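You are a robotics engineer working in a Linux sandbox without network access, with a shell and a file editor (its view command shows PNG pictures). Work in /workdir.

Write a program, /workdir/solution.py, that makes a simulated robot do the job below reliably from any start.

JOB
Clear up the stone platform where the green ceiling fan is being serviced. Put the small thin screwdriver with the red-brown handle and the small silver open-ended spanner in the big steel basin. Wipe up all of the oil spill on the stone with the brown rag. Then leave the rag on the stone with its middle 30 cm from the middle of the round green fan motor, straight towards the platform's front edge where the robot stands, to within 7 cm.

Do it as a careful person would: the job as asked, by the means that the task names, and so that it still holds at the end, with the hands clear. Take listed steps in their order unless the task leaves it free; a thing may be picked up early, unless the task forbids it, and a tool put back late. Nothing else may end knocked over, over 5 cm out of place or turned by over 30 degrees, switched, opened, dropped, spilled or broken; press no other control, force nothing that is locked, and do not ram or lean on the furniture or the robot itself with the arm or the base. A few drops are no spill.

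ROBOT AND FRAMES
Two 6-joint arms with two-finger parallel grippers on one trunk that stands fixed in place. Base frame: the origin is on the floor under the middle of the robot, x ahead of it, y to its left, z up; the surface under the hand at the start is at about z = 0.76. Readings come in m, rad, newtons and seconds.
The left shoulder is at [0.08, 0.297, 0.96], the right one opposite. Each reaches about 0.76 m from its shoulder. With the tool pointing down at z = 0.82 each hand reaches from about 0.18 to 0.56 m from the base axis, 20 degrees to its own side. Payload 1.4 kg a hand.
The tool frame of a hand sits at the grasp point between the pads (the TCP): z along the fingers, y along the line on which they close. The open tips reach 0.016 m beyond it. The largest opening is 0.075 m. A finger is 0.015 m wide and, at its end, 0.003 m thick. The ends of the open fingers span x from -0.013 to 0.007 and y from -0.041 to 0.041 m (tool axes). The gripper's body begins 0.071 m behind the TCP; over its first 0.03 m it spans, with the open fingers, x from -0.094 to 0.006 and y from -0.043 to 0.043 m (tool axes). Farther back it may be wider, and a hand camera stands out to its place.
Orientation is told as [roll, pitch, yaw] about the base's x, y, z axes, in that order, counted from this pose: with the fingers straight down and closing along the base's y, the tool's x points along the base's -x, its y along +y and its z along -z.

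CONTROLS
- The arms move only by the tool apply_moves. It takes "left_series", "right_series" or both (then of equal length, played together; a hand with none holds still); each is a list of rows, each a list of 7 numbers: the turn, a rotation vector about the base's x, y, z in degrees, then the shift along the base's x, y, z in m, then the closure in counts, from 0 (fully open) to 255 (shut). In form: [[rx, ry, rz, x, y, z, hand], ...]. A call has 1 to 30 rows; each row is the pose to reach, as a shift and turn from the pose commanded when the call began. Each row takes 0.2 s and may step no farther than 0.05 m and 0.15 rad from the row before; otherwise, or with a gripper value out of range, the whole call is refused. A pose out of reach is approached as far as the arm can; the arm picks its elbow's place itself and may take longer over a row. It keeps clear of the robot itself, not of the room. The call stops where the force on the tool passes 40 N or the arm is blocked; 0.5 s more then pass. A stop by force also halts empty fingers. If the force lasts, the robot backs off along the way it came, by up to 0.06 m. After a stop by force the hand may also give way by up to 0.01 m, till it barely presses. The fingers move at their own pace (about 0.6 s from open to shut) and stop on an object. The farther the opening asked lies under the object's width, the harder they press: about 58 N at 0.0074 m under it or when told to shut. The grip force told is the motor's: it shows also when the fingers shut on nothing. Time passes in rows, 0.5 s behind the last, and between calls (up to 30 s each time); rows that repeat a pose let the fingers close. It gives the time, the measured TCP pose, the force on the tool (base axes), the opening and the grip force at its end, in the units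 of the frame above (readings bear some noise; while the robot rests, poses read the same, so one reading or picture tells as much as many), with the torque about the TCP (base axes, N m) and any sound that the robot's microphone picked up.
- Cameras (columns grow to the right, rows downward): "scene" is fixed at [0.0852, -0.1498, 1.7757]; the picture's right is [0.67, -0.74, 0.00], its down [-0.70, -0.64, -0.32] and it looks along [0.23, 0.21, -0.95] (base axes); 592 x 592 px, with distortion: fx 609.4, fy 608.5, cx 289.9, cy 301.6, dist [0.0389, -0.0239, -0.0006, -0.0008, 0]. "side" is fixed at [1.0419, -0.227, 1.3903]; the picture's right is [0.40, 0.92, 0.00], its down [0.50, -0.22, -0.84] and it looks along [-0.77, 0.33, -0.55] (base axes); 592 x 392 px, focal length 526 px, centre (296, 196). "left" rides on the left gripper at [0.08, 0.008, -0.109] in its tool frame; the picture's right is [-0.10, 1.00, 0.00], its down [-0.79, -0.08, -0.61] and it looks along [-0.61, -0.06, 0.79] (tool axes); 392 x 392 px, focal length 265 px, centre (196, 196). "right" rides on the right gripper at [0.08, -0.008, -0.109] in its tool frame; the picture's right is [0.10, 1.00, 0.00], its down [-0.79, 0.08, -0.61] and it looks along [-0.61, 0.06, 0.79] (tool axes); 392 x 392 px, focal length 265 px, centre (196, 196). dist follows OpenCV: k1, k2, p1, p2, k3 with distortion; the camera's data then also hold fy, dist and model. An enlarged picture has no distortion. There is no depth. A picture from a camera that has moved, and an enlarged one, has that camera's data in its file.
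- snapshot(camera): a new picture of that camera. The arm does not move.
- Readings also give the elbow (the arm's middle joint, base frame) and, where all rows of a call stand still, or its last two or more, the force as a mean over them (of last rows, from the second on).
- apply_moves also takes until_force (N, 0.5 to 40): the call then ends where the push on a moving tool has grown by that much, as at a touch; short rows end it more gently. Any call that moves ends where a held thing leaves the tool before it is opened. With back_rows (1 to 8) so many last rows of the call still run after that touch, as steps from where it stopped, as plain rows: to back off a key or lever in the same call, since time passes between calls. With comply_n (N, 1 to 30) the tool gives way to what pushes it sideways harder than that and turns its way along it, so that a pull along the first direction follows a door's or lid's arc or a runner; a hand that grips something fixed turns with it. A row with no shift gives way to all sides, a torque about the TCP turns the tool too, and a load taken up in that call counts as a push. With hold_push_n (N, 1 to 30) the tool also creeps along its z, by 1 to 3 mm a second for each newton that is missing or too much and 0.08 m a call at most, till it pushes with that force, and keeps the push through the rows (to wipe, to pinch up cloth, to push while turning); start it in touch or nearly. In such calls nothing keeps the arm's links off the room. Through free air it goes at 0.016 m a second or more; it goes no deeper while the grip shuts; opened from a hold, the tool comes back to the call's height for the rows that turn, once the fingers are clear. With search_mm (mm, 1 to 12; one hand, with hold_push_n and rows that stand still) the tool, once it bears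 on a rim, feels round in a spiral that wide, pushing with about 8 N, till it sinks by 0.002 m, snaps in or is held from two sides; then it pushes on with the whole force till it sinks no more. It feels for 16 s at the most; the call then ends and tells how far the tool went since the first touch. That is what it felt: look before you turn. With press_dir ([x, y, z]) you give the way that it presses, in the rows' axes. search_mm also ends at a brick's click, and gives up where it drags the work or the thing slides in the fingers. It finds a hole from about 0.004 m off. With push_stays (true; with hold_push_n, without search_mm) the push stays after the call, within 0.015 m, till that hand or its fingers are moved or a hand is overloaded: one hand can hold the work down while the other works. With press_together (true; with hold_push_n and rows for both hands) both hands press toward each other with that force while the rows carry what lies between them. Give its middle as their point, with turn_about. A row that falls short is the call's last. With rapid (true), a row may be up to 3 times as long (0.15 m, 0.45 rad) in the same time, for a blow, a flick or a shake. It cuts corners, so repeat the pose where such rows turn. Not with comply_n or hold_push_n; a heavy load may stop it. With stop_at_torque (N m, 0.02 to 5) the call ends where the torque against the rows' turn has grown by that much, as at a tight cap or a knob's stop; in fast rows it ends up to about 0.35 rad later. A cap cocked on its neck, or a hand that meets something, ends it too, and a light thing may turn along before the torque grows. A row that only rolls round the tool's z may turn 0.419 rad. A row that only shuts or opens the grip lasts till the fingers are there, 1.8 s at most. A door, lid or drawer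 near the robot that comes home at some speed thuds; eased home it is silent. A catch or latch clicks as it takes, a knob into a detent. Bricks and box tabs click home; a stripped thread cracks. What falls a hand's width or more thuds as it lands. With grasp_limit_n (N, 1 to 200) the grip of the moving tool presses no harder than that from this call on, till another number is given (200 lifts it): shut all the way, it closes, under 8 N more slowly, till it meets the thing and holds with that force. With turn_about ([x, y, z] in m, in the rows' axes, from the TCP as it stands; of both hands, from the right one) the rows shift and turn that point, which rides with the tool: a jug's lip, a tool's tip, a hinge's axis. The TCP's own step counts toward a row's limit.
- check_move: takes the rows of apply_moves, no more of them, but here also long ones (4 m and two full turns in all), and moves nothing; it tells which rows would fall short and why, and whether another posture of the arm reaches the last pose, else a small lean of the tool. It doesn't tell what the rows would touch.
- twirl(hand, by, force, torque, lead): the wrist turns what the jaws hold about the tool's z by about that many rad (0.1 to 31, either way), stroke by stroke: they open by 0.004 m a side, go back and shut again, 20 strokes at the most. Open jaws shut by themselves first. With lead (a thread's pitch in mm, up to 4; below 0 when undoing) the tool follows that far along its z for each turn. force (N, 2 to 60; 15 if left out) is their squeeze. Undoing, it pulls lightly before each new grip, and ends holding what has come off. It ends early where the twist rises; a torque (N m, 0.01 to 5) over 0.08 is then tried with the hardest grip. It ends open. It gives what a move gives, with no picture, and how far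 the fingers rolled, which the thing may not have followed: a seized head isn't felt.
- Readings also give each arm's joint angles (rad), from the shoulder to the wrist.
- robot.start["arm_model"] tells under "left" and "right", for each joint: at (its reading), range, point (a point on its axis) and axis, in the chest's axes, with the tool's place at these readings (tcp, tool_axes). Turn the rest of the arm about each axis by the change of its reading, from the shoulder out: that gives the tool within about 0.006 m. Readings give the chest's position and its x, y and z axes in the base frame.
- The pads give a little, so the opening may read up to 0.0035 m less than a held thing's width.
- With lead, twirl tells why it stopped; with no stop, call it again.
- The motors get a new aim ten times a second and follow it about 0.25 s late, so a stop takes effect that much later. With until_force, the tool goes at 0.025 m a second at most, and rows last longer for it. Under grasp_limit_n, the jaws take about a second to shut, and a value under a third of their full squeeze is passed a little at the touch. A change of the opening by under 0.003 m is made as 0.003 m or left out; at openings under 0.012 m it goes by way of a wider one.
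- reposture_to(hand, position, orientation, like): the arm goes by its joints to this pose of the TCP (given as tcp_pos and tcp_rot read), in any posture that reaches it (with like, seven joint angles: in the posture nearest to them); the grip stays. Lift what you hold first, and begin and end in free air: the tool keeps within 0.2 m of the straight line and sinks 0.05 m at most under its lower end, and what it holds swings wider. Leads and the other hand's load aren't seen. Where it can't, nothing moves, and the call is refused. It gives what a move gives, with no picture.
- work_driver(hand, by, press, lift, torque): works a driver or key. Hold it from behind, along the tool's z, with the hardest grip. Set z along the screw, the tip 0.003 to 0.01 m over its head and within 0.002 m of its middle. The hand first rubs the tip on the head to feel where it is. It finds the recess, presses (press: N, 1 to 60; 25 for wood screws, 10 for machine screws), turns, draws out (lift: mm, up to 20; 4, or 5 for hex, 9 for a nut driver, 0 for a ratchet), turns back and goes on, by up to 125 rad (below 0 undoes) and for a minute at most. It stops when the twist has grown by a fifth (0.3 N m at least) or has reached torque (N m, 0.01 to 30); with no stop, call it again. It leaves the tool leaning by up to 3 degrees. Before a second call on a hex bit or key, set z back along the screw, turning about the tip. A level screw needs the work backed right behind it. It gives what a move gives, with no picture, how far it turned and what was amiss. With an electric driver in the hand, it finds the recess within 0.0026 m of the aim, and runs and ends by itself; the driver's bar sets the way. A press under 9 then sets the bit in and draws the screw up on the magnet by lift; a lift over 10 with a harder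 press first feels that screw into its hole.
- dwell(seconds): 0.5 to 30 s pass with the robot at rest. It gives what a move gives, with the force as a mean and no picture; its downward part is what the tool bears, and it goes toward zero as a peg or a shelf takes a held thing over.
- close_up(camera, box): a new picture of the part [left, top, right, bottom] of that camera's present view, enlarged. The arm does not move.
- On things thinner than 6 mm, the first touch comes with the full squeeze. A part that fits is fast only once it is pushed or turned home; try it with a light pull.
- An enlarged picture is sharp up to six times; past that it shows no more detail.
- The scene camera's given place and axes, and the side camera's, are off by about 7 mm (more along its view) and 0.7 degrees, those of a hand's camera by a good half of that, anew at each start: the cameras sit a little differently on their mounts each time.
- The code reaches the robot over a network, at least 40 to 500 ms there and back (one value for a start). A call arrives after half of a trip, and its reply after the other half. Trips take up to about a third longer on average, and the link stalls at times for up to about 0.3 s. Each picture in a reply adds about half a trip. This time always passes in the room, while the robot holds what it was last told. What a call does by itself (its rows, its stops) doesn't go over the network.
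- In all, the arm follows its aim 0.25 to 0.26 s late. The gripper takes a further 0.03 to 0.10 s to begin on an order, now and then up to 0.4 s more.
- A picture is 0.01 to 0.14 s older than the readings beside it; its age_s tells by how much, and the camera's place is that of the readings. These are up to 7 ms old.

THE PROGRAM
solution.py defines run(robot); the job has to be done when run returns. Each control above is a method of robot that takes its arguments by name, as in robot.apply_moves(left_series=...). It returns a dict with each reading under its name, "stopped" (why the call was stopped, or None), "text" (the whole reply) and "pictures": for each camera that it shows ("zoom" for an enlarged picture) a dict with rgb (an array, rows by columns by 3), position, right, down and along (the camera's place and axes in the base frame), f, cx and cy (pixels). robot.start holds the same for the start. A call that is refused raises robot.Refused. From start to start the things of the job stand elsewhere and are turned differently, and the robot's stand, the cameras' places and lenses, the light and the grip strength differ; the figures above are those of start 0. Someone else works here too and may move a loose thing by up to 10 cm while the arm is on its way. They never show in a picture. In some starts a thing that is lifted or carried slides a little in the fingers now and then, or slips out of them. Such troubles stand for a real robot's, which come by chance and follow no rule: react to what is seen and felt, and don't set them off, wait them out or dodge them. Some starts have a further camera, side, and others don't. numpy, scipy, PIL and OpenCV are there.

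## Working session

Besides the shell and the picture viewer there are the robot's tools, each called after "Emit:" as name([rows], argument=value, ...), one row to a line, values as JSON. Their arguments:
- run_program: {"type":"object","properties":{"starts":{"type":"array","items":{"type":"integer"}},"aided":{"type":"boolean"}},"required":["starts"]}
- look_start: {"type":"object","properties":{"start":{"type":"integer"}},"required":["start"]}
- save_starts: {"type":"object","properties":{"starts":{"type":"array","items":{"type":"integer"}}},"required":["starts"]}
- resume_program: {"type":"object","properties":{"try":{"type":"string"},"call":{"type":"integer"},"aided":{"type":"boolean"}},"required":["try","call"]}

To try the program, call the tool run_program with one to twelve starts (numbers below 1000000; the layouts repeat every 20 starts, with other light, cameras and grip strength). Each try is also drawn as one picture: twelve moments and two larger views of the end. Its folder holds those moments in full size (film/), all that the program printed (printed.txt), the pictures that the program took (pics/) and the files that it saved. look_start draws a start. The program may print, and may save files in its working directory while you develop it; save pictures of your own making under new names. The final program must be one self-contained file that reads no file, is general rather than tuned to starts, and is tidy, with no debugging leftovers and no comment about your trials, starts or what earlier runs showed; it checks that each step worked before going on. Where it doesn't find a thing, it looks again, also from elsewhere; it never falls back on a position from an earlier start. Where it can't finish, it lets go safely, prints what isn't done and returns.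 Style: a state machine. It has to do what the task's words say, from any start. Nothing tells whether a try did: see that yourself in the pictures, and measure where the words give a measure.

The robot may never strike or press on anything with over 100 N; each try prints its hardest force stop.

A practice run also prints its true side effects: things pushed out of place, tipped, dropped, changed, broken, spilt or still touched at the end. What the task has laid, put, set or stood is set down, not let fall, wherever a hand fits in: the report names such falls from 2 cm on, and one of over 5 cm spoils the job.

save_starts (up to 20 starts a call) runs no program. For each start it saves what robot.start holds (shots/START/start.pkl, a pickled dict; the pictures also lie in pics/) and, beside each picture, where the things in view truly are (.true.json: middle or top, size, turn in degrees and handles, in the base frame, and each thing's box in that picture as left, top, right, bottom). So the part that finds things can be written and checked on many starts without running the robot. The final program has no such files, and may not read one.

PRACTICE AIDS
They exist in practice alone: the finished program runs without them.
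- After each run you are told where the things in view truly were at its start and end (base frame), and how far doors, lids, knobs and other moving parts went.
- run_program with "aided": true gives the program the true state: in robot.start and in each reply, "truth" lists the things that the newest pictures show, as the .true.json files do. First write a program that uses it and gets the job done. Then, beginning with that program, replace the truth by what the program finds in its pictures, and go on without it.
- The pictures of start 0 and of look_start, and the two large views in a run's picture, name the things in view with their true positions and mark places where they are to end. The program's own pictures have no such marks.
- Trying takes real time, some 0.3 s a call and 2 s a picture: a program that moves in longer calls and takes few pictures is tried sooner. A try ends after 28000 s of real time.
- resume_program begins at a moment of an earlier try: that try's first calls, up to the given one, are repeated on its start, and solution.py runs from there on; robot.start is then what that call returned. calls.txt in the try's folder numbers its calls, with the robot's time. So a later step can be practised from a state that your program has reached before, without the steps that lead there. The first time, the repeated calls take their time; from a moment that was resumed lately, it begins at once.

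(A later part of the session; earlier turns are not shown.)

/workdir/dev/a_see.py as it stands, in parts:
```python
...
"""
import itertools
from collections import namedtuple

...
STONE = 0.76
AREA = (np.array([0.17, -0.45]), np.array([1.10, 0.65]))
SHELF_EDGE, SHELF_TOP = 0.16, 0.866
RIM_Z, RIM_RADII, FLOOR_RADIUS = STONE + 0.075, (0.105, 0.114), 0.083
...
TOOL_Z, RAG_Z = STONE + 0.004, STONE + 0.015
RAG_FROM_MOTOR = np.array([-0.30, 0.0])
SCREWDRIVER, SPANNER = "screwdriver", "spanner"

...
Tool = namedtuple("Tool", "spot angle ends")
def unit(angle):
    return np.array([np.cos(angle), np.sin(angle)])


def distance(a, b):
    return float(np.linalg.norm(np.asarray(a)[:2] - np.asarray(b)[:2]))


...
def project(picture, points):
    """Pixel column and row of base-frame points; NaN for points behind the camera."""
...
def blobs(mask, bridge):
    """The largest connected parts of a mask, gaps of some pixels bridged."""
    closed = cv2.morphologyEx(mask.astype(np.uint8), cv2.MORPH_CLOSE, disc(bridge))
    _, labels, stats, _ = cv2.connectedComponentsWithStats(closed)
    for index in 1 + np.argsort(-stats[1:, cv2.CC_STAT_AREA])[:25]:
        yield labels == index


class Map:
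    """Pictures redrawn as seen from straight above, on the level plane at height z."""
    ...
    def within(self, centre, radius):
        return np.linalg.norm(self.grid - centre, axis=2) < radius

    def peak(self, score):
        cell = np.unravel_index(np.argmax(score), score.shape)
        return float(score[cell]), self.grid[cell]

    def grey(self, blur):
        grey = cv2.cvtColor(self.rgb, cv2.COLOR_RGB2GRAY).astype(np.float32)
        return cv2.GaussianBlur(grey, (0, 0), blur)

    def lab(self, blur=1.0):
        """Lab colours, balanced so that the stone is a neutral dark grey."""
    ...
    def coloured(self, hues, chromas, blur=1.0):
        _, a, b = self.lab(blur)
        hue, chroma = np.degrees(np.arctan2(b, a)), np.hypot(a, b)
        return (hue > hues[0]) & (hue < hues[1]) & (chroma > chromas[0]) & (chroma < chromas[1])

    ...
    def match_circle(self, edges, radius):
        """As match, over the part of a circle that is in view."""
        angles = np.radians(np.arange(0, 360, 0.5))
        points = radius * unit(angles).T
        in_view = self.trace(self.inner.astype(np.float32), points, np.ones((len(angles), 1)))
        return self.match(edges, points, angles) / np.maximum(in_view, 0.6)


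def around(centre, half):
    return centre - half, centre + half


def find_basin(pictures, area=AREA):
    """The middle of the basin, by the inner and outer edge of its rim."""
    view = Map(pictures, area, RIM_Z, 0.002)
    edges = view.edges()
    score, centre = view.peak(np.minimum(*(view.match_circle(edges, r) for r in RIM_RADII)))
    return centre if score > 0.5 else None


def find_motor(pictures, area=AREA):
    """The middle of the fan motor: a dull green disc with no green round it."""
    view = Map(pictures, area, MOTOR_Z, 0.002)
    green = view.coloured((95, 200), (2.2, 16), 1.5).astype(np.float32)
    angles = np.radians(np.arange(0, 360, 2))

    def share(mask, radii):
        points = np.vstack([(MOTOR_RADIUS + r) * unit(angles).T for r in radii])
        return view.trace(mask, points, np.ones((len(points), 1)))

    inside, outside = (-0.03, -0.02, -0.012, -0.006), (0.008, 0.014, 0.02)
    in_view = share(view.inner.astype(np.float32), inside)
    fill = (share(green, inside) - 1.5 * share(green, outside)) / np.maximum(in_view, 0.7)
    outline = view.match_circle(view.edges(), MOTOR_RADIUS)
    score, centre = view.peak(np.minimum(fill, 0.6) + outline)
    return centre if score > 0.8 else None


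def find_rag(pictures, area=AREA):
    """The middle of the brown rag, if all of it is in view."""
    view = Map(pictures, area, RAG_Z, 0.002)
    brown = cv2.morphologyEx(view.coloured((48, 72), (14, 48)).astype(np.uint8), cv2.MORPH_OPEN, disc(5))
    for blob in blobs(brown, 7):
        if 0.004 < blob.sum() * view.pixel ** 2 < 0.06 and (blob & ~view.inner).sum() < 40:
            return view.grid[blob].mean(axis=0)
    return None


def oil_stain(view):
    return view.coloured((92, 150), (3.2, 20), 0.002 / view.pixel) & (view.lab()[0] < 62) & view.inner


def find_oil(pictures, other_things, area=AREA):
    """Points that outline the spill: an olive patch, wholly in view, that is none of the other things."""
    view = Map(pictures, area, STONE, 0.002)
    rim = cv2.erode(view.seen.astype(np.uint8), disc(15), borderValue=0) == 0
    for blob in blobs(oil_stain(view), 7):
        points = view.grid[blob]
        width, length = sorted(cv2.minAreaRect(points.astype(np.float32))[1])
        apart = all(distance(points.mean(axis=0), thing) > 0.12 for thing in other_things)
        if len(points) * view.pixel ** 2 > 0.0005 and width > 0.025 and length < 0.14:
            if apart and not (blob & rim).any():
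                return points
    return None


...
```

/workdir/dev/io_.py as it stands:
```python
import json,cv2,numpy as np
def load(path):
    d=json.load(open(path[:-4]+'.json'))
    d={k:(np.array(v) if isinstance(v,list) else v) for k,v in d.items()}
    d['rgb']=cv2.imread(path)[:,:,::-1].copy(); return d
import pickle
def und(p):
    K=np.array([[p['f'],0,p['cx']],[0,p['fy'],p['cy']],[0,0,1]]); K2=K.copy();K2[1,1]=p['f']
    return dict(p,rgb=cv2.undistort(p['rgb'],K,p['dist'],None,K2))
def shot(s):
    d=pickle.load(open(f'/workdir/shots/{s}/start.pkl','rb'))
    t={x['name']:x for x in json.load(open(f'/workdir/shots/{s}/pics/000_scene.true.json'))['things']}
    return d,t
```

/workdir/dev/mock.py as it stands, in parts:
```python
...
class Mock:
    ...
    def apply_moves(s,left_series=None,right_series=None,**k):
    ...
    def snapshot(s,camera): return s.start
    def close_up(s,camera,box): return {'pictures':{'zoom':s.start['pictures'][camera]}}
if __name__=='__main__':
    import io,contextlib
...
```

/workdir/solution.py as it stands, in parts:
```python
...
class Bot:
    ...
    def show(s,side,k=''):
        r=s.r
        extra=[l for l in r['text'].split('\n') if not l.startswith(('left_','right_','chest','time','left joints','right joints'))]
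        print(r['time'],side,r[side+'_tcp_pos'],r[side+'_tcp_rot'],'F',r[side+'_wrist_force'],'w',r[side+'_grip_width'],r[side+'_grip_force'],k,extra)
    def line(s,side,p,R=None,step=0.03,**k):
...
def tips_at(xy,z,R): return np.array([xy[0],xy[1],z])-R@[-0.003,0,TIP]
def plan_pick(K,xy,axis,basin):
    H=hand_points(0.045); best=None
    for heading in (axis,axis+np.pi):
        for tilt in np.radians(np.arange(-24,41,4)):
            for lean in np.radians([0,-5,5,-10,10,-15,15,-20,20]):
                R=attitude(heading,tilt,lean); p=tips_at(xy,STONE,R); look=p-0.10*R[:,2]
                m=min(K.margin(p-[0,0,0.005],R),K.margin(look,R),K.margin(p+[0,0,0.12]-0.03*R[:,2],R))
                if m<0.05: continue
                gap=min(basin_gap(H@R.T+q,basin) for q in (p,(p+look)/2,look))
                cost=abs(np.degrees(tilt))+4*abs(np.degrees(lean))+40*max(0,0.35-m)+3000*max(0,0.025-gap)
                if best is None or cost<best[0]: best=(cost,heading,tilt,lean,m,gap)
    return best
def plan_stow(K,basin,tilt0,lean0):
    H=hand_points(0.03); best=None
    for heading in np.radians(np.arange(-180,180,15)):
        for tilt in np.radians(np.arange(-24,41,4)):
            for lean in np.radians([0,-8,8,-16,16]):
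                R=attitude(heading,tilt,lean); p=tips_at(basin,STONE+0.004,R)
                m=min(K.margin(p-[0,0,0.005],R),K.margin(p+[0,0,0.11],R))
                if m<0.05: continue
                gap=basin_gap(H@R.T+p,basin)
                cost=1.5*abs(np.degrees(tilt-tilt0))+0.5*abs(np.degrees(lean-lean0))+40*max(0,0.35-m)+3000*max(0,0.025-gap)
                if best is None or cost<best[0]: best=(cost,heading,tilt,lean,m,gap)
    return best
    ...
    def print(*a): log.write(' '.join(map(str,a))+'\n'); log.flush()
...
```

```bash
cd /workdir; python3 - <<'E'
s=open('dev/a_see.py').read()
s=s.replace("import itertools\nfrom collections import namedtuple","from collections import Counter, namedtuple")
s=s.replace('''    return view.coloured((92, 150), (3.2, 20), 0.002 / view.pixel) & (view.lab()[0] < 62) & view.inner
''','''    blur = 0.002 / view.pixel
    return view.coloured((95, 150), (3.2, 20), blur) & (view.lab(blur)[0] < 55) & view.inner
''')
s=s.replace('''    for blob in blobs(oil_stain(view), 7):
        points = view.grid[blob]
        width, length = sorted(cv2.minAreaRect(points.astype(np.float32))[1])
        apart = all(distance(points.mean(axis=0), thing) > 0.12 for thing in other_things)
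        if len(points) * view.pixel ** 2 > 0.0005 and width > 0.025 and length < 0.14:
            if apart and not (blob & rim).any():
                return points
    return None
''','''    light, a, b = view.lab()
    vivid_green = (a < -14) & view.inner
    for blob in blobs(oil_stain(view), 7):
        points = view.grid[blob]
        middle = points.mean(axis=0)
        width, length = sorted(cv2.minAreaRect(points.astype(np.float32))[1])
        sized = len(points) * view.pixel ** 2 > 0.0005 and width > 0.025 and length < 0.14
        apart = all(distance(middle, thing) > 0.12 for thing in other_things)
        murky = np.median(light[blob]) < 44 and not (vivid_green & view.within(middle, 0.06)).any()
        if sized and apart and murky and not (blob & rim).any():
            return points
    return None


def find_residue(picture, spill):
    """Points at and round the spill's place that are still oily."""
    middle = spill.mean(axis=0)
    radius = np.linalg.norm(spill - middle, axis=1).max() + 0.05
    view = Map([picture], around(middle, radius + 0.02))
    return view.grid[oil_stain(view) & view.within(middle, radius)]
''').replace("light, a, b = view.lab()\n    vivid","light, a, _ = view.lab()\n    vivid")
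s=s.replace('''def find_motor(''','''def find_basin_floor(picture, near):
    """The middle of the basin's floor as a hand above it sees it."""
    view = Map([picture], around(near, 0.16), STONE + 0.004, 0.002)
    edges = view.edges()
    scores = [view.match_circle(edges, FLOOR_RADIUS * scale) for scale in np.arange(0.92, 1.09, 0.02)]
    score, centre = view.peak(np.max(scores, axis=0) * view.within(near, 0.04))
    return centre if score > 0.45 else None


def find_motor(''')
s+='''

TOOL_FINDERS = {SCREWDRIVER: find_screwdriver, SPANNER: find_spanner}


def camera_axes(picture):
    return np.array([picture["right"], picture["down"], picture["along"]])


def with_camera(picture, position, axes):
    return dict(picture, position=position, right=axes[0], down=axes[1], along=axes[2])


class Speckles:
    """The pattern of the stone on the scene camera's map."""

    def __init__(self, pictures):
        self.places, self.marks = self.features(Map(pictures, AREA))

    @staticmethod
    def features(view):
        relief = view.grey(1.0) - view.grey(6.0)
        relief /= np.sqrt(cv2.GaussianBlur(relief * relief, (0, 0), 12) + 9)
        image = np.clip(128 + 45 * relief, 0, 255).astype(np.uint8)
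        points, marks = cv2.SIFT_create(contrastThreshold=0.03).detectAndCompute(image, view.inner.astype(np.uint8))
        return view.grid[0, 0] + view.pixel * np.array([p.pt for p in points]).reshape(-1, 2), marks

    def pairs(self, picture):
        """Places of the same speckles: as the picture puts them, and on the map."""
        sight = picture["along"] - 0.35 * picture["down"]
        middle = picture["position"] + sight * (STONE - picture["position"][2]) / min(sight[2], -0.7)
        half = np.clip(0.9 * np.linalg.norm(middle - picture["position"]), 0.15, 0.3)
        places, marks = self.features(Map([picture], around(middle[:2], half)))
        near = np.flatnonzero(np.abs(self.places - middle[:2]).max(axis=1) < half + 0.05)
        if len(places) < 2 or len(near) < 2:
            return np.empty((0, 2)), np.empty((0, 2))
        allowed = np.ones((len(places), len(near)), bool)
        for axis in (0, 1):
            allowed &= np.abs(places[:, axis, None] - self.places[near, axis]) < 0.07
        matches = cv2.BFMatcher().knnMatch(marks, self.marks[near], 2, mask=allowed.astype(np.uint8))
        good = [m[0] for m in matches if len(m) == 2 and m[0].distance < 0.85 * m[1].distance]
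        return places[[m.queryIdx for m in good]], self.places[near[[m.trainIdx for m in good]]]

    def fit(self, picture):
        """The picture with its camera's pose fitted to the map, or None if no fit is convincing."""
        seen, mapped = self.pairs(picture)
        if len(seen) < 30:
            return None
        _, agree = cv2.findHomography(seen * 1000, mapped * 1000, cv2.RANSAC, 1.5, maxIters=5000)
        if agree is None or agree.sum() < 30:
            return None
        seen, mapped = (np.insert(points[agree.ravel() > 0], 2, STONE, axis=1) for points in (seen, mapped))
        pixels = np.column_stack(project(picture, seen))
        lens = np.array([[picture["f"], 0, picture["cx"]], [0, picture["f"], picture["cy"]], [0, 0, 1]])
        given = camera_axes(picture)
        turned, shifted = cv2.solvePnPRefineLM(mapped, pixels, lens, None,
                                               Rotation.from_matrix(given).as_rotvec().reshape(3, 1),
                                               (-given @ picture["position"]).reshape(3, 1))
        axes = Rotation.from_rotvec(turned.ravel()).as_matrix()
        fitted = with_camera(picture, -axes.T @ shifted.ravel(), axes)
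        misfit = np.linalg.norm(np.column_stack(project(fitted, mapped)) - pixels, axis=1).mean()
        plausible = (Rotation.from_matrix(axes.T @ given).magnitude() < 0.2
                     and np.linalg.norm(fitted["position"] - picture["position"]) < 0.06)
        return fitted if misfit < 1.0 and plausible else None
'''
open('dev/a_see.py','w').write(s)
E
cat > dev/b_move.py <<'E'


# ---------------------------------------------------------------- moving

X, Y, Z = np.eye(3)
DOWN = np.diag([-1.0, 1.0, -1.0])
FINGERTIPS = np.array([-0.003, 0.0, 0.016])
HAND_CAMERA = np.array([0.08, 0.0, -0.109])
FULL_OPENING, TOOL_OPENING, RELEASE_OPENING = 0.075, 0.036, 0.024
CARRY_Z = 0.905
HOVER, LOW_HOVER = 0.10, 0.035
TILTS = np.radians(np.arange(-24, 45, 4))


class Interrupted(Exception):
    """A move or a step did not end as planned."""


def turn(axis, angle):
    return Rotation.from_rotvec(np.multiply.outer(angle, axis)).as_matrix()


def attitude(heading, tilt, lean=0.0):
    """Tool axes with the fingers tilted towards the heading and closing across it."""
    return turn(Z, heading) @ turn(X, lean) @ turn(Y, -tilt) @ DOWN


def turn_between(start, end):
    return Rotation.from_matrix(end @ start.T).as_rotvec()


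class Kinematics:
    """One arm's joint angles in closed form: azimuth, upper arm, elbow and three at the wrist."""

    def __init__(self, start, side):
        model = start["arm_model"][side]
        used = np.linalg.norm(model["axis"], axis=1) > 0.5
        chest = np.array(start["chest position"])
        points, axes = np.array(model["point"])[used] + chest, np.array(model["axis"])[used]
        tcp, tool = np.array(model["tcp"]) + chest, np.array(model["tool_axes"]).T
        wrist = points[5] + axes[5] * np.dot(points[4] - points[5], axes[5])
        self.base = points[0, :2]
        self.shoulder = np.array([distance(points[1], self.base), points[1, 2]])
        self.upper, self.fore, self.neck = np.linalg.norm(np.diff([*points[1:4], wrist], axis=0), axis=1)
        self.wrist = tool.T @ (wrist - tcp)
        now = self.angles(tcp, tool)
        frame = turn(Z, now[0])
        ideal = [Z, frame @ Y, frame @ Y, frame @ Y, frame @ turn(Y, now[1:4].sum()) @ X, -tool[:, 2]]
        sense = np.sign(np.sum(axes * ideal, axis=1))
        play = np.array(model["range"])[used] - np.array(model["at"])[used, None]
        self.lowest, self.highest = np.sort(now[:, None] + sense[:, None] * play, axis=1).T
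        self.lowest[2] = max(self.lowest[2], 0.15)

    def angles(self, position, axes):
        x, y, z = (position + axes @ self.wrist - [*self.base, self.shoulder[1]]).T
        azimuth = np.arctan2(y, x)
        pitch, sway, roll = Rotation.from_matrix(turn(Z, -azimuth) @ axes @ DOWN).as_euler("YXZ").T
        out = np.hypot(x, y) - self.shoulder[0] + self.neck * np.sin(pitch)
        up = z + self.neck * np.cos(pitch)
        cosine = (out ** 2 + up ** 2 - self.upper ** 2 - self.fore ** 2) / (2 * self.upper * self.fore)
        elbow = np.arccos(np.clip(cosine, -1, 1))
        upper = np.arctan2(out, up) - np.arctan2(self.fore * np.sin(elbow), self.upper + self.fore * np.cos(elbow))
        return np.array([azimuth, upper, elbow, pitch - upper - elbow, sway, roll]).T

    def pose(self, angles):
        azimuth, upper, elbow, wrist, sway, roll = angles
        slopes = np.cumsum([upper, elbow, wrist])
        lengths = np.array([self.upper, self.fore, -self.neck])
        out, up = self.shoulder + [lengths @ np.sin(slopes), lengths @ np.cos(slopes)]
        axes = turn(Z, azimuth) @ Rotation.from_euler("YXZ", [slopes[2], sway, roll]).as_matrix() @ DOWN
        return np.append(self.base + out * unit(azimuth), up) - axes @ self.wrist, axes

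    def margin(self, position, axes):
        """The angle left to the nearest joint limit; below 0 where the pose is out of reach."""
        angles = self.angles(position, axes)
        return np.minimum(angles - self.lowest, self.highest - angles).min(axis=-1)


class Arm:
    """Moves one hand to poses on the map, allowing for how far it truly is from its readings."""

    def __init__(self, robot, readings, side):
        self.robot, self.readings, self.side = robot, readings, side
        self.joints = Kinematics(robot.start, side)
        self.outward = 1 if side == "left" else -1
        self.shift, self.twist = np.zeros(3), np.eye(3)
        self.opening = FULL_OPENING

    def reading(self):
        rotation = Rotation.from_euler("xyz", self.readings[self.side + "_tcp_rot"])
        return np.array(self.readings[self.side + "_tcp_pos"]), rotation.as_matrix() @ DOWN

    def pose(self):
        position, axes = self.reading()
        return position + self.shift, self.twist @ axes

    def as_read(self, position, axes):
        return position - self.shift, self.twist.T @ axes

    def margin(self, position, axes):
        return self.joints.margin(*self.as_read(position, axes))

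    def bearing(self, place):
        x, y = place[:2] - self.joints.base
        return np.arctan2(y, x)

    def tips(self):
        position, axes = self.pose()
        return position + axes @ FINGERTIPS

    def width(self):
        return self.readings[self.side + "_grip_width"]

    def holds(self):
        return self.opening == 0 and self.width() > 0.0007

    def look(self, speckles):
        """A picture from the hand, placed on the map. Where it can be fitted, the hand's error is renewed."""
        self.readings.update(self.robot.dwell(seconds=0.5))
        picture = self.robot.snapshot(camera=self.side)["pictures"][self.side]
        position, _ = self.reading()
        to_camera = picture["position"] - position
        fitted = speckles.fit(picture)
        if fitted is not None:
            self.twist = camera_axes(fitted).T @ camera_axes(picture)
            self.twist = Rotation.from_matrix(self.twist).as_matrix()
            self.shift = fitted["position"] - self.twist @ to_camera - position
        return with_camera(picture, position + self.shift + self.twist @ to_camera,
                           camera_axes(picture) @ self.twist.T)

    def play(self, poses, **options):
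        """Runs through poses that are given as the arm reads them."""
        position, axes = self.reading()
        closure = round(255 * (1 - self.opening / FULL_OPENING))
        for first in range(0, len(poses), 30):
            part = poses[first:first + 30]
            rows = [[*np.degrees(turn_between(axes, a)).tolist(), *(p - position).tolist(), closure] for p, a in part]
            self.readings.update(self.robot.apply_moves(**{self.side + "_series": rows}, **options))
            if self.readings["stopped"]:
                raise Interrupted(self.readings["stopped"])
            position, axes = part[-1]

    def go(self, position, axes, within=0.005):
        """A straight move, made up for until the soft joints have followed."""
        goal, goal_axes = self.as_read(position, axes)
        for _ in range(3):
            start, start_axes = self.reading()
            way, twist = goal - start, turn_between(start_axes, goal_axes)
            if np.linalg.norm(way) < within and np.linalg.norm(twist) < 8 * within:
                return
            count = int(max(np.linalg.norm(way) / 0.025, np.linalg.norm(twist) / 0.12)) + 1
            self.play([(start + share * way, turn(twist, share) @ start_axes)
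                       for share in np.arange(1, count + 1) / count])
        if np.linalg.norm(goal - self.reading()[0]) > within + 0.015:
            raise Interrupted(f"the {self.side} hand fell short")

    def rise(self, height=CARRY_Z):
        """Goes up to that height, drawing in only as far as the arm's reach demands."""
        position, axes = self.pose()
        if position[2] < height - 0.015:
            inward = -unit(self.bearing(position))
            goals = [np.append(position[:2] + step * inward, height) for step in np.arange(0, 0.16, 0.01)]
            self.go(next((g for g in goals if self.margin(g, axes) > 0.08), goals[0]), axes, 0.012)

    def swing(self, end):
        """Goes to these joint angles, above everything on the stone."""
        self.rise()
        start = self.joints.angles(*self.reading())
        floor = min(self.joints.pose(angles)[0][2] for angles in (start, end))
        for count in range(1, 120):
            poses = [self.joints.pose(angles) for angles in np.linspace(start, end, count + 1)]
            if all(np.linalg.norm(p - q) < 0.04 and np.linalg.norm(turn_between(a, b)) < 0.13
                   for (p, a), (q, b) in zip(poses, poses[1:])):
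                break
        self.play([(np.append(p[:2], max(p[2], floor)), a) for p, a in poses[1:]])

    def travel(self, position, axes):
        """Goes to a pose by way of the free air above it."""
        above = np.append(position[:2], max(position[2], CARRY_Z))
        self.swing(self.joints.angles(*self.as_read(above, axes)))
        self.go(position, axes, 0.01)

    def park(self):
        parked = np.array([0.9 * self.outward, 0.0, 1.5, -1.7, 0.0, 0.0])
        if np.abs(self.joints.angles(*self.reading()) - parked).max() > 0.15:
            self.opening = FULL_OPENING if self.reading()[0][2] > CARRY_Z - 0.03 else self.opening
            self.swing(parked)

    def grip(self, opening):
        self.opening = opening
        self.play([self.reading()] * 2)

    def press(self, force, rows=8):
        """Sinks until the fingertips bear on what is under them."""
        self.play([self.reading()] * rows, hold_push_n=force, press_dir=[0, 0, -1])

    def rub(self, corners, force):
        """Slides through these places while pressing down."""
        position, axes = self.reading()
        here = self.tips()[:2]
        path = [here]
        for corner in corners:
            path.extend(np.linspace(path[-1], corner, int(distance(path[-1], corner) / 0.02) + 2)[1:])
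        self.play([(position + np.append(point - here, 0), axes) for point in path[1:]],
                  hold_push_n=force, press_dir=[0, 0, -1])


# ---------------------------------------------------------------- planning

Stance = namedtuple("Stance", "cost spot position axes heading tilt lean along")


def hand_outline(opening):
    """Points on the fingers, their linkage, the gripper's body and its camera, in tool axes."""
    half = opening / 2
    lines = [((-0.094, -0.045, -0.071), (-0.094, 0.045, -0.071)), ((0, 0, -0.115), (0.075, 0, -0.115))]
    for side in (-1, 1):
        lines += [((-0.02, side * (half + 0.004), 0), (-0.094, side * (half + 0.012), -0.062)),
                  ((0.007, side * (half + 0.004), 0), (0.007, side * (half + 0.008), -0.07)),
                  ((-0.005, side * (half + 0.008), 0), (-0.03, side * (half + 0.04), -0.06)),
                  ((-0.094, side * 0.045, -0.071), (0.006, side * 0.045, -0.071)),
                  ((0.088, side * 0.02, -0.102), (0.102, side * 0.02, -0.12))]
    return np.vstack([np.linspace(start, end, 5) for start, end in lines])


def gap_to_line(points, start, end):
    way = end - start
    share = np.clip((points - start) @ way / (way @ way), 0, 1)
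    return np.linalg.norm(points - start - share[..., None] * way, axis=-1)


def clearance(points, basin):
    """The least gap between each set of points and the basin's wall or the robot's own shelf."""
    section = np.stack([np.linalg.norm(points[..., :2] - basin, axis=-1), points[..., 2]], axis=-1)
    wall = gap_to_line(section, np.array([FLOOR_RADIUS, STONE]), np.array([RIM_RADII[1], RIM_Z])) - 0.005
    shelf = np.maximum(points[..., 0] - SHELF_EDGE, points[..., 2] - SHELF_TOP) - 0.015
    return np.minimum(wall, shelf).min(axis=-1)


class Stances:
    """The ways of setting the fingertips down at or near a place, in arrays of equal length."""

    def __init__(self, place, headings, along=(0.0,), aside=(0.0,), leans=(0.0,)):
        grid = np.meshgrid(headings, along, aside, np.radians(leans), TILTS)
        self.heading, self.along, self.aside, self.lean, self.tilt = (values.ravel() for values in grid)
        self.spot = place + (self.along * unit(self.heading) + self.aside * unit(self.heading + np.pi / 2)).T
        self.axes = attitude(self.heading, self.tilt, self.lean)
        self.position = np.insert(self.spot, 2, STONE, axis=1) - self.axes @ FINGERTIPS

    def best(self, arm, basin, opening, offsets, cost):
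        """The cheapest stance that stays in reach and clear at each offset from it, or None."""
        outline = hand_outline(opening) @ self.axes.transpose(0, 2, 1)
        poses = [self.position + offset for offset in offsets]
        margin = np.min([arm.margin(position, self.axes) for position in poses], axis=0)
        gap = np.min([clearance(outline + position[:, None], basin) for position in poses], axis=0)
        cost = cost + 60 * np.maximum(0, 0.4 - margin) + 3000 * np.maximum(0, 0.025 - gap)
        cost[(margin < 0.05) | (gap < 0.004)] = np.inf
        i = np.argmin(cost)
        if np.isinf(cost[i]):
            return None
        return Stance(cost[i], self.spot[i], self.position[i], self.axes[i],
                      self.heading[i], self.tilt[i], self.lean[i], self.along[i])

    def way_in(self):
        """Offsets along the way down to a stance: from carrying height, along the fingers."""
        back = -self.axes[:, :, 2]
        above = HOVER * back
        above[:, 2] = CARRY_Z - self.position[:, 2]
        return [above, HOVER * back, HOVER * back / 2, 0.05 * Z, -0.005 * Z]


def plan_pick(arm, tool, basin, failed):
    """How this arm best takes a tool; failed lists the headings that it has tried in vain."""
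    ways = Stances(tool.spot, (tool.angle, tool.angle + np.pi), along=(-0.018, -0.009, 0, 0.009, 0.018),
                   leans=np.arange(-20, 21, 5))
    cost = np.degrees(np.abs(ways.tilt) + 4 * np.abs(ways.lean)) + 500 * np.abs(ways.along)
    for heading in failed:
        cost += 30 * (np.cos(ways.heading - heading) > 0.9)
    return ways.best(arm, basin, TOOL_OPENING, ways.way_in(), cost)


def held_ends(tool, pick):
    """How far a tool reaches behind and ahead of the fingertips that took it."""
    return np.sort(np.sign(np.cos(pick.heading - tool.angle)) * np.array(tool.ends)) - pick.along


def plan_stow(arm, pick, ends, basin, taken):
    """How this arm best lays the held tool flat on the basin's floor, beside the lines in taken."""
    ways = Stances(basin, np.radians(np.arange(-180, 180, 15)), along=(-ends.mean(),),
                   aside=(-0.022, 0, 0.022), leans=(-16, -8, 0, 8, 16))
    cost = np.degrees(1.5 * np.abs(ways.tilt - pick.tilt) + 0.5 * np.abs(ways.lean - pick.lean))
    cost += 8 * (ways.aside == 0)
    body = ways.spot[:, None] - basin + np.linspace(*ends, 9)[:, None] * unit(ways.heading).T[:, None]
    for start, end in taken:
        cost += 700 * np.maximum(0, 0.032 - gap_to_line(body, start, end).min(axis=1))
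    above = np.outer(CARRY_Z - ways.position[:, 2], Z)
    return ways.best(arm, basin, RELEASE_OPENING, [above, 0.04 * Z, -0.002 * Z], cost)


def plan_rag(arm, place, basin):
    """How this arm best takes or lays the rag there, or as near to there as it reaches."""
    ways = Stances(place, arm.bearing(place) + np.radians([-20, 0, 20]), along=np.arange(-0.07, 0.001, 0.005))
    cost = np.degrees(np.abs(ways.tilt - 0.25) + 0.2 * np.abs(ways.heading - arm.bearing(place))) - 600 * ways.along
    return ways.best(arm, basin, FULL_OPENING, ways.way_in(), cost)


def plan_wipe(arm, low, high, basin):
    """An attitude in which this arm can rub all over a rectangle, as a stance at its middle."""
    middle, half = (low + high) / 2, (high - low) / 2
    ways = Stances(middle, arm.bearing(middle) + np.radians([-20, 0, 20]))
    cost = np.degrees(np.abs(ways.tilt - 0.17) + 0.2 * np.abs(ways.heading - arm.bearing(middle)))
    corners = [np.append(half * (x, y), 0) for x in (-1, 1) for y in (-1, 1)]
    return ways.best(arm, basin, 0.0, ways.way_in() + corners, cost)


def strokes(low, high, axis, spacing=0.018):
    """Corners of a back and forth path over a rectangle, with strokes along that axis."""
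    lanes = np.linspace(low[1 - axis], high[1 - axis], int((high - low)[1 - axis] / spacing) + 2)
    ends = [low[axis], high[axis]]
    corners = np.array([(end, lane) for i, lane in enumerate(lanes) for end in (ends[::-1] if i % 2 else ends)])
    return corners[:, ::-1] if axis else corners


def vantage(arm, place, height=0.36):
    """A pose from which the hand camera looks at a place as steeply as the arm allows, or None."""
    heading = arm.bearing(place)
    for tilt in TILTS[TILTS > -0.1]:
        axes = attitude(heading, tilt)
        camera = np.append(place - height * np.tan(tilt + 0.33) * unit(heading), STONE + height)
        position = camera - axes @ HAND_CAMERA
        if arm.margin(position, axes) > 0.15:
            return position, axes
    return None
E
cat > dev/c_job.py <<'E'


# ---------------------------------------------------------------- the job

OIL, RAG = "oil", "rag"
UNDONE = {SCREWDRIVER: "the screwdriver is not in the basin", SPANNER: "the spanner is not in the basin",
          OIL: "the oil is not all wiped up", RAG: "the rag does not lie 30 cm in front of the motor"}
MAX_TRIES, MAX_INTERRUPTIONS = 7, 15
LOOKOUTS = [np.array([x, y]) for x in (0.85, 0.55, 0.32) for y in (0.15, 0.42, -0.15)]


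class Job:
    """The state machine: each state is a method that returns the next state, or None at the end."""

    def __init__(self, robot):
        self.robot = robot
        readings = dict(robot.start)
        self.arms = [Arm(robot, readings, side) for side in ("left", "right")]
        self.done, self.given_up, self.tries = set(), set(), Counter()
        self.overview = self.speckles = None
        self.basin = self.spill = self.oily = self.rag = self.goal = None
        self.step = self.tool = self.arm = self.pick = None
        self.failed_picks = {arm: [] for arm in self.arms}
        self.basin_contents = []

    def run(self):
        state, interruptions = self.survey, 0
        while state is not None:
            try:
                state = state()
            except (Interrupted, self.robot.Refused) as trouble:
                print(f"{state.__name__} was interrupted: {trouble}")
                interruptions += 1
                if state == self.abandon:
                    break
                state = self.recover if interruptions < MAX_INTERRUPTIONS else self.abandon
        undone = [text for step, text in UNDONE.items() if step not in self.done]
        print("Not done: " + "; ".join(undone) + "." if undone else "The job is done.")

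    # helpers

    def may_try(self, step):
        self.tries[step] += 1
        if self.tries[step] > MAX_TRIES:
            self.given_up.add(step)
        return step not in self.given_up

    def scene_size(self):
        return np.array(self.robot.start["pictures"]["scene"]["rgb"].shape[1::-1])

    def scene_part(self, low, high):
        box = [int(value) for value in (*low, *high)]
        return self.robot.close_up(camera="scene", box=box)["pictures"]["zoom"]

    def scene_mosaic(self):
        half = self.scene_size() // 2
        return [self.scene_part(half * corner, half * corner + half) for corner in ((0, 0), (0, 1), (1, 0), (1, 1))]

    def close_look(self, place, radius):
        """An enlarged scene picture of a place, or a hand's picture where that camera doesn't cover it."""
        ring = np.insert(place + radius * unit(np.arange(8) * np.pi / 4).T, 2, STONE, axis=1)
        pixels = np.column_stack(project(self.robot.start["pictures"]["scene"], ring))
        size = self.scene_size()
        if not np.all((pixels > 0) & (pixels < size)):
            return self.look_at(place)
        half = min(np.ptp(pixels, axis=0).max(), size.min() / 2)
        middle = np.clip(pixels.mean(axis=0), half, size - half)
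        return self.scene_part(middle - half, middle + half)

    def look_at(self, place):
        """A picture of a place from the nearest free hand, or None if no hand can see it."""
        for arm in sorted(self.arms, key=lambda a: distance(a.joints.base, place)):
            pose = None if arm.holds() else vantage(arm, place)
            if pose is not None:
                self.clear_way_for(arm)
                arm.travel(*pose)
                return arm.look(self.speckles)
        return None

    def clear_way_for(self, arm):
        for other in self.arms:
            if other is not arm and not other.holds():
                other.park()

    def search(self, finder, first=()):
        """Looks for a thing in the overview, then with the hand cameras from place to place."""
        found = finder(self.overview)
        for place in (*first, *LOOKOUTS):
            if found is not None:
                break
            picture = self.look_at(place)
            found = None if picture is None else finder([picture])
        return found

    def locate(self, finder):
        """As search, for a thing's middle; what a hand has found is measured again from straight ahead."""
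        found = finder(self.overview)
        if found is None and (found := self.search(finder)) is not None:
            picture = self.look_at(found)
            closer = None if picture is None else finder([picture])
            return found if closer is None else closer
        return found

    def release(self, arm, opening):
        arm.grip(opening)
        arm.rise()

    # states

    def survey(self):
        for arm in self.arms:
            arm.park()
        self.overview = self.scene_mosaic()
        self.speckles = Speckles(self.overview)
        self.basin = self.locate(find_basin)
        if self.basin is None:
            raise Interrupted("the basin is nowhere to be seen")
        return self.check_tools

    def check_tools(self):
        for name, finder in TOOL_FINDERS.items():
            if name in self.given_up:
                continue
            tool = finder(self.overview) if name in self.done else self.search(finder, [self.basin])
            if tool is None:
                if name not in self.done:
                    self.given_up.add(name)
            elif distance(tool.spot, self.basin) < RIM_RADII[0]:
                self.done.add(name)
            else:
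                self.done.discard(name)
                self.step, self.tool = name, tool
                return self.approach_tool
        return self.check_oil

    def plan_tool(self, arm):
        """The cost of picking and stowing the tool with this arm, and the stance to pick it in."""
        pick = plan_pick(arm, self.tool, self.basin, self.failed_picks[arm])
        stow = pick and plan_stow(arm, pick, held_ends(self.tool, pick), self.basin, self.basin_contents)
        return (pick.cost + stow.cost, pick) if stow else (np.inf, None)

    def approach_tool(self):
        plans = {arm: self.plan_tool(arm) for arm in self.arms}
        self.arm = arm = min(self.arms, key=lambda a: plans[a][0])
        self.pick = pick = plans[arm][1]
        if pick is None or not self.may_try(self.step):
            self.given_up.add(self.step)
            return self.check_tools
        self.clear_way_for(arm)
        self.failed_picks[arm].append(pick.heading)
        arm.opening = TOOL_OPENING
        arm.travel(pick.position - HOVER * pick.axes[:, 2], pick.axes)
        before = self.tool
        if not self.see_tool_again():
            return self.survey
        self.failed_picks[arm].pop()
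        self.pick = self.plan_tool(arm)[1]
        if self.pick is None or np.cos(self.pick.heading - pick.heading) < 0.95 or distance(before.spot, self.tool.spot) > 0.03:
            return self.approach_tool
        return self.pick_tool

    def see_tool_again(self):
        seen = TOOL_FINDERS[self.step]([self.arm.look(self.speckles)], around(self.tool.spot, 0.18))
        self.tool = seen or self.tool
        return seen is not None

    def pick_tool(self):
        arm, pick, before = self.arm, self.pick, self.tool
        self.failed_picks[arm].append(pick.heading)
        for back in (HOVER, LOW_HOVER):
            arm.go(pick.position - back * pick.axes[:, 2], pick.axes, 0.012 if back == HOVER else 0.005)
        self.see_tool_again()
        if distance(before.spot, self.tool.spot) > 0.015 or abs(np.sin(before.angle - self.tool.angle)) > 0.2:
            self.failed_picks[arm].pop()
            return self.approach_tool
        position = pick.position + np.append(self.tool.spot - before.spot, 0)
        axes = pick.axes if arm.margin(position, pick.axes) > 0.02 else arm.pose()[1]
        arm.go(position + 0.009 * Z, axes, 0.002)
        arm.press(3)
        arm.grip(0.02)
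        arm.press(4, 4)
        arm.grip(0)
        if not 0.004 < arm.width() < 0.016:
            self.release(arm, TOOL_OPENING)
            return self.survey
        self.failed_picks = {arm: [] for arm in self.arms}
        arm.rise()
        return self.stow_tool

    def stow_tool(self):
        arm, ends = self.arm, held_ends(self.tool, self.pick)
        stow = plan_stow(arm, self.pick, ends, self.basin, self.basin_contents)
        if stow is None or not arm.holds():
            return self.recover
        arm.travel(np.append(stow.position[:2], CARRY_Z), stow.axes)
        floor = find_basin_floor(arm.look(self.speckles), self.basin)
        if floor is None:
            return self.find_basin_again
        position = stow.position + np.append(floor - self.basin, 0.004)
        arm.go(np.append(position[:2], CARRY_Z), stow.axes, 0.008)
        arm.go(position + 0.016 * Z, stow.axes)
        arm.press(2, 10)
        if not arm.holds() or arm.tips()[2] > STONE + 0.035:
            return self.recover
        self.release(arm, RELEASE_OPENING)
        self.basin_contents.append([stow.spot - self.basin + end * unit(stow.heading) for end in ends])
        self.done.add(self.step)
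        return self.survey

    def find_basin_again(self):
        """With the tool in hand, steps aside so that the scene camera sees where the basin is now."""
        arm = self.arm
        arm.swing(np.array([0.45 * arm.outward, 0.45, 1.35, -2.0, 0.0, 0.0]))
        basin = find_basin(self.scene_mosaic())
        if basin is None or not self.may_try(self.step):
            return self.recover
        self.basin = basin
        return self.stow_tool

    def check_oil(self):
        motor = self.locate(find_motor)
        if motor is not None:
            self.goal = motor + RAG_FROM_MOTOR
        if self.spill is None and OIL not in self.given_up:
            things = [thing for thing in (self.basin, motor) if thing is not None]
            self.spill = self.oily = self.search(lambda pictures: find_oil(pictures, things))
            if self.spill is None:
                self.given_up.add(OIL)
        self.rag = self.locate(find_rag)
        if self.rag is None:
            self.done.discard(RAG)
            return self.finish
        if OIL in self.done or OIL in self.given_up:
            return self.check_rag
        self.step = OIL
        return self.grip_rag

    def check_rag(self):
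        self.step = RAG
        miss = np.inf if self.goal is None else distance(self.rag, self.goal)
        self.done.discard(RAG)
        if miss < 0.06:
            self.done.add(RAG)
        if self.goal is None or RAG in self.given_up or miss < 0.025 + 0.008 * self.tries[RAG]:
            return self.finish
        return self.grip_rag

    def grip_rag(self):
        if not self.may_try(self.step):
            return self.survey
        places = [self.rag, self.oily.mean(axis=0) if self.step == OIL else self.goal]
        self.arm = arm = min(self.arms, key=lambda a: max(distance(a.joints.base, place) for place in places))
        self.clear_way_for(arm)
        arm.opening = FULL_OPENING
        pose = vantage(arm, self.rag, 0.26)
        if pose is not None:
            arm.travel(*pose)
            seen = find_rag([arm.look(self.speckles)])
            if seen is not None and distance(seen, self.rag) > 0.025:
                self.rag = seen
        self.pick = pick = plan_rag(arm, self.rag, self.basin)
        if pick is None:
            return self.survey
        arm.travel(pick.position - HOVER * pick.axes[:, 2], pick.axes)
        if not self.rag_is_at(pick.spot, arm.look(self.speckles)):
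            return self.survey
        self.pick = pick = plan_rag(arm, self.rag, self.basin) or pick
        arm.go(pick.position + 0.025 * Z, pick.axes, 0.008)
        arm.press(4, 10)
        arm.grip(0)
        arm.rise()
        if not arm.holds():
            self.release(arm, FULL_OPENING)
            return self.survey
        self.done.discard(RAG)
        return self.wipe if self.step == OIL else self.lay_rag

    @staticmethod
    def rag_is_at(spot, picture):
        view = Map([picture], around(spot, 0.2), RAG_Z, 0.002)
        return view.coloured(*RAG_COLOUR)[view.within(spot, 0.025)].mean() > 0.4

    def wipe(self):
        arm = self.arm
        low, high = self.oily.min(axis=0) - 0.025, self.oily.max(axis=0) + 0.025
        stance = plan_wipe(arm, low, high, self.basin)
        if stance is None:
            self.given_up.add(OIL)
            return self.lay_rag
        force = 5 + self.tries[OIL]
        arm.travel(stance.position - HOVER * stance.axes[:, 2], stance.axes)
        arm.go(stance.position + 0.025 * Z, stance.axes, 0.008)
        arm.press(force, 10)
        for axis in (0, 1):
            corners = strokes(low, high, axis)
            arm.rub(corners[::-1] if axis else corners, force)
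        arm.rub([stance.spot], force)
        arm.rise()
        return self.inspect

    def inspect(self):
        """Holds the rag aside, still above the stone, and looks for what is left of the oil."""
        arm, middle = self.arm, self.spill.mean(axis=0)
        arm.swing(np.array([arm.bearing(middle) + 0.7 * arm.outward, 0.55, 1.1, -2.0, 0.0, 0.0]))
        picture = self.close_look(middle, 0.06)
        if picture is None or not arm.holds():
            return self.recover
        residue = find_residue(picture, self.spill)
        if len(residue) == 0:
            self.done.add(OIL)
            return self.lay_rag
        self.oily = residue
        return self.wipe if self.may_try(OIL) else self.lay_rag

    def lay_rag(self):
        arm = self.arm
        stance = self.goal is not None and plan_rag(arm, self.goal + self.grip_offset(), self.basin)
        if not stance:
            return self.recover
        arm.travel(stance.position - HOVER * stance.axes[:, 2], stance.axes)
        arm.go(stance.position + 0.012 * Z, stance.axes, 0.008)
        self.release(arm, FULL_OPENING)
        return self.survey

    def grip_offset(self):
        return 0.5 * (self.pick.spot - self.rag) if self.step == RAG else np.zeros(2)

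    def recover(self):
        """Sets what a hand still holds down where it was taken, and frees the hands."""
        for arm in self.arms:
            if arm.holds():
                arm.travel(self.pick.position - HOVER * self.pick.axes[:, 2], self.pick.axes)
                arm.go(self.pick.position + 0.02 * Z, self.pick.axes, 0.008)
                arm.press(2, 10)
            if arm.opening == 0:
                arm.grip(TOOL_OPENING)
            arm.rise()
        return self.survey

    def abandon(self):
        """Sets down what is held right where the hands are."""
        for arm in self.arms:
            if arm.holds():
                for _ in range(3):
                    arm.press(2, 30)
                self.release(arm, TOOL_OPENING)
        return self.finish

    def finish(self):
        for arm in self.arms:
            arm.park()
        return None


def run(robot):
    Job(robot).run()
E
python3 - <<'E'
s=open('/workdir/dev/a_see.py').read()
s=s.replace("view.coloured((48, 72), (14, 48))","view.coloured(*RAG_COLOUR)").replace('SCREWDRIVER, SPANNER = "screwdriver"','RAG_COLOUR = ((48, 72), (14, 48))\nSCREWDRIVER, SPANNER = "screwdriver"')
open('/workdir/dev/a_see.py','w').write(s)
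E
cat > dev/d_trace.py <<'E'


def _trace():
    import functools, time
    log = open("log.txt", "w")
    def fmt(v):
        if isinstance(v, np.ndarray): return str(np.round(v, 3).tolist()) if v.size < 5 else f"<{len(v)} pts {v.min(0).round(3)} {v.max(0).round(3)}>"
        if isinstance(v, Tool): return f"Tool({fmt(v.spot)},{np.degrees(v.angle):.0f})"
        if isinstance(v, Stance): return f"St(c{v.cost:.0f} {fmt(v.spot)} h{np.degrees(v.heading):.0f} t{np.degrees(v.tilt):.0f} l{np.degrees(v.lean):.0f} a{v.along:.3f})"
        if isinstance(v, dict): return "pic"
        if isinstance(v, float): return f"{v:.3f}"
        return getattr(v, "__name__", str(v))
    def out(*a): log.write(" ".join(map(str, a)) + "\n"); log.flush()
    def wrap(f, after):
        @functools.wraps(f)
        def g(*a, **k):
            try: r = f(*a, **k)
            except Exception as e:
                out("  !!", f.__name__, repr(e)[:200]); raise
            after(f.__name__, a, r); return r
        return g
    G = globals()
    for n in [n for n in G if n.startswith("find_")]:
        G[n] = wrap(G[n], lambda n, a, r: out("   ", n, fmt(r)))
    for n in list(TOOL_FINDERS): TOOL_FINDERS[n] = G[TOOL_FINDERS[n].__name__]
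    for n in ("plan_pick", "plan_stow", "plan_rag", "plan_wipe"):
        G[n] = wrap(G[n], lambda n, a, r: out("   ", n, a[0].side, fmt(r)))
    for n in ("survey check_tools approach_tool pick_tool stow_tool find_basin_again check_oil check_rag grip_rag wipe inspect lay_rag recover abandon finish").split():
        if hasattr(Job, n): setattr(Job, n, wrap(getattr(Job, n), lambda n, a, r: out(f"{a[0].arms[0].readings['time']} cpu{time.process_time():.0f}", n, "->", fmt(r))))
    def arm_line(n, a, r):
        s = a[0]; R = s.readings
        out("     ", n, s.side, "tips", fmt(s.tips()), "F", R[s.side + "_wrist_force"], "w", s.width())
    for n in ("press", "grip", "rub"): setattr(Arm, n, wrap(getattr(Arm, n), arm_line))
    def play_line(n, a, r):
        extra = [l for l in a[0].readings["text"].split("\n") if l.strip() and not l.startswith(("left_", "right_", "chest", "time", "left joints", "right joints"))]
        if any("reach" in l or "sound" in l or "heard" in l for l in extra): out("      note", fmt(a[0].tips()), str(extra)[:220])
    Arm.play = wrap(Arm.play, play_line)
    Speckles.fit = wrap(Speckles.fit, lambda n, a, r: r is None and out("      no fit"))
    Arm.look = wrap(Arm.look, lambda n, a, r: out("      look", a[0].side, "shift", (a[0].shift * 1000).round(), "twist", np.degrees(Rotation.from_matrix(a[0].twist).as_rotvec()).round(1)))
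_trace()
E
cat > dev/build.sh <<'E'
cd /workdir
if [ "$1" = final ]; then cat dev/a_see.py dev/b_move.py dev/c_job.py > solution.py; else cat dev/a_see.py dev/b_move.py dev/c_job.py dev/d_trace.py > solution.py; fi
cat dev/a_see.py dev/b_move.py dev/c_job.py > dev/sol.py
E
sh dev/build.sh
cat > dev/t2.py <<'E'
import sys,glob,time; sys.path.insert(0,'/workdir/dev')
from sol import *
from io_ import *
class R: pass
for n in range(20):
    d,t=shot(n); t=dict(shot(40+n)[1],**t); r=R(); r.start=d; J=Job(r)
    J.basin=B=np.array(t['steel basin']['centre'][:2]); o=f'{n:2d}'
    f=lambda v: 'None' if v is None else f"c{v.cost:3.0f} h{np.degrees(v.heading):4.0f} t{np.degrees(v.tilt):3.0f} l{np.degrees(v.lean):3.0f} a{v.along*1000:3.0f}"
    for name in ('small screwdriver','small spanner'):
        a=np.radians(t[name]['yaw']); c=np.array(t[name]['centre'][:2])
        J.tool=Tool(c-0.02*unit(a),a,(-.034,.074)) if 'driver' in name else Tool(c,a,(-.061,.061))
        P={arm:J.plan_tool(arm) for arm in J.arms}; arm=min(P,key=lambda a:P[a][0]); pk=P[arm][1]
        ends=held_ends(J.tool,pk); st=plan_stow(arm,pk,ends,B,J.basin_contents); J.basin_contents.append([st.spot-B+e*unit(st.heading) for e in ends])
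        o+=f' |{arm.side[0]} {f(pk)} > {f(st)[:-5]}'
    L=J.arms[0]; oil=B+[0.16,0.38]; mot=B+[.503,.272]; rag=np.array(t['brown rag']['centre'][:2])
    g=lambda v: 'None' if v is None else f"t{np.degrees(v.tilt):3.0f} a{v.along*1000:3.0f}"
    v=vantage(L,mot); v2=vantage(L,rag,.26)
    o+=f" | rag {g(plan_rag(L,rag,B))} wipe {g(plan_wipe(L,oil-.06,oil+.06,B))[:4]} lay {g(plan_rag(L,mot-[.3,0],B))} {v is not None:d}{v2 is not None:d}"
    print(o)
print([L.joints.pose(np.array(a))[0].round(2) for a in ([0.45,0.45,1.35,-2.0,0,0],[0.7,0.55,1.1,-2.0,0,0])])
print([vantage(J.arms[int(p[1]<0)],p) is not None for p in LOOKOUTS])
E
time python3 dev/t2.py
```

```text
 0 |l c  0 h  86 t  0 l  0 a  0 > c  7 h-150 t  0 l  8 |l c  3 h   7 t  0 l  0 a  0 > c 41 h-165 t  8 l  0 | rag t 28 a  0 wipe t  8 lay t 16 a  0 11
 1 |r c 10 h 108 t  4 l  0 a  0 > c  4 h -60 t  4 l  8 |l c  1 h 286 t  0 l  0 a  0 > c 44 h -75 t  8 l  0 | rag t 32 a  0 wipe t  8 lay t 16 a  0 11
 2 |l c 28 h  18 t-20 l  0 a  0 > c102 h-150 t 12 l 16 |r c 28 h 297 t  0 l  5 a  0 > c 32 h  45 t  4 l  8 | rag t 36 a -5 wipe t  8 lay t 16 a  0 11
 3 |l c  0 h -47 t  0 l  0 a  0 > c 28 h  45 t  0 l-16 |l c 16 h 323 t 16 l  0 a  0 > c 48 h-120 t 12 l  8 | rag t 44 a-40 wipe t 20 lay t 20 a  0 11
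 4 |l c  0 h-100 t  0 l  0 a  0 > c 28 h-150 t  0 l 16 |l c 16 h 274 t 16 l  0 a  0 > c 48 h  15 t 12 l -8 | rag t 44 a-40 wipe t 20 lay t 20 a  0 11
 5 |l c  0 h  18 t  0 l  0 a  0 > c 43 h-120 t 12 l  8 |l c  6 h  21 t  4 l  0 a  0 > c 35 h-105 t  8 l  0 | rag t 32 a  0 wipe t  8 lay t 16 a  0 11
 6 |l c  3 h 103 t  0 l  0 a  0 > c  8 h  45 t  0 l -8 |l c  7 h  50 t  0 l  0 a  0 > c 37 h  30 t  8 l  0 | rag t 44 a-10 wipe t 20 lay t 16 a  0 11
 7 |l c 16 h -68 t 16 l  0 a  0 > c  5 h -30 t 16 l  0 |l c 29 h 283 t 28 l  0 a  0 > c 46 h -30 t 24 l  0 | rag t 44 a-10 wipe t 20 lay t 16 a  0 11
 8 |r c  6 h 138 t  0 l  0 a  0 > c  7 h -60 t  0 l  8 |r c 39 h  88 t  0 l  0 a 18 > c 42 h -60 t 12 l -8 | rag t 36 a -5 wipe t  8 lay t 16 a  0 11
 9 |l c  0 h 298 t  0 l  0 a  0 > c 50 h  30 t 12 l -8 |l c 20 h  -6 t 20 l  0 a  0 > c 46 h  30 t 12 l -8 | rag t 44 a-25 wipe t 20 lay t 20 a  0 11
10 |l c  0 h 315 t  0 l  0 a  0 > c 39 h  30 t 12 l -8 |l c 12 h 340 t 12 l  0 a  0 > c 30 h  30 t  8 l  0 | rag t 44 a-10 wipe t 20 lay t 16 a  0 11
11 |r c 18 h  38 t  8 l  0 a  0 > c 27 h  45 t 12 l  0 |l c 16 h 333 t 16 l  0 a  0 > c 68 h-135 t 16 l 16 | rag t 44 a-60 wipe t 24 lay t 24 a  0 11
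12 |l c  1 h  86 t  0 l  0 a  0 > c 50 h-120 t 12 l  8 |l c 12 h 327 t 12 l  0 a  0 > c 34 h-120 t 12 l  8 | rag t 44 a-60 wipe t 32 lay t 28 a  0 11
13 |l c  2 h 297 t  0 l  0 a  0 > c 78 h-135 t 12 l  8 |l c 39 h  84 t -4 l -5 a  0 > c 66 h  45 t  4 l-16 | rag t 44 a-40 wipe t 20 lay t 20 a  0 11
14 |r c 24 h  51 t 24 l  0 a  0 > c 39 h  45 t 12 l  0 |r c 49 h  57 t 12 l  0 a  0 > c 29 h  45 t  8 l  0 | rag t 44 a  0 wipe t 12 lay t 16 a  0 11
15 |r c  4 h  61 t  4 l  0 a  0 > c 33 h  45 t 12 l  0 |r c 19 h 154 t  0 l  0 a  0 > c 35 h  45 t  4 l -8 | rag t 36 a -5 wipe t  8 lay t 16 a  0 11
16 |l c  0 h  66 t  0 l  0 a  0 > c 18 h-150 t  0 l  8 |l c 38 h  79 t  0 l -5 a  0 > c 49 h  30 t  8 l  0 | rag t 44 a-25 wipe t 20 lay t 20 a  0 11
17 |l c 12 h -50 t  8 l  0 a  0 > c 11 h -15 t  8 l  0 |l c 43 h 252 t  0 l 10 a  0 > c 56 h-150 t  4 l  8 | rag t 44 a-25 wipe t 20 lay t 20 a  0 11
18 |r c 11 h 147 t  0 l  0 a  0 > c  7 h -30 t  0 l  8 |r c 93 h  61 t 20 l -5 a -9 > c 28 h -30 t 20 l -8 | rag t 44 a-40 wipe t 20 lay t 20 a  0 11
19 |l c 33 h  52 t-24 l  0 a 18 > c 97 h -30 t 16 l  0 |l c  5 h 346 t  4 l  0 a  0 > c 39 h -45 t  8 l  0 | rag t 28 a  0 wipe t  8 lay t 16 a  0 11
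[array([0.41, 0.47, 0.9 ]), array([0.4 , 0.59, 0.92])]
[True, True, True, True, True, True, True, False, True]
real	0m22.665s
user	0m19.830s
sys	0m2.393s
```

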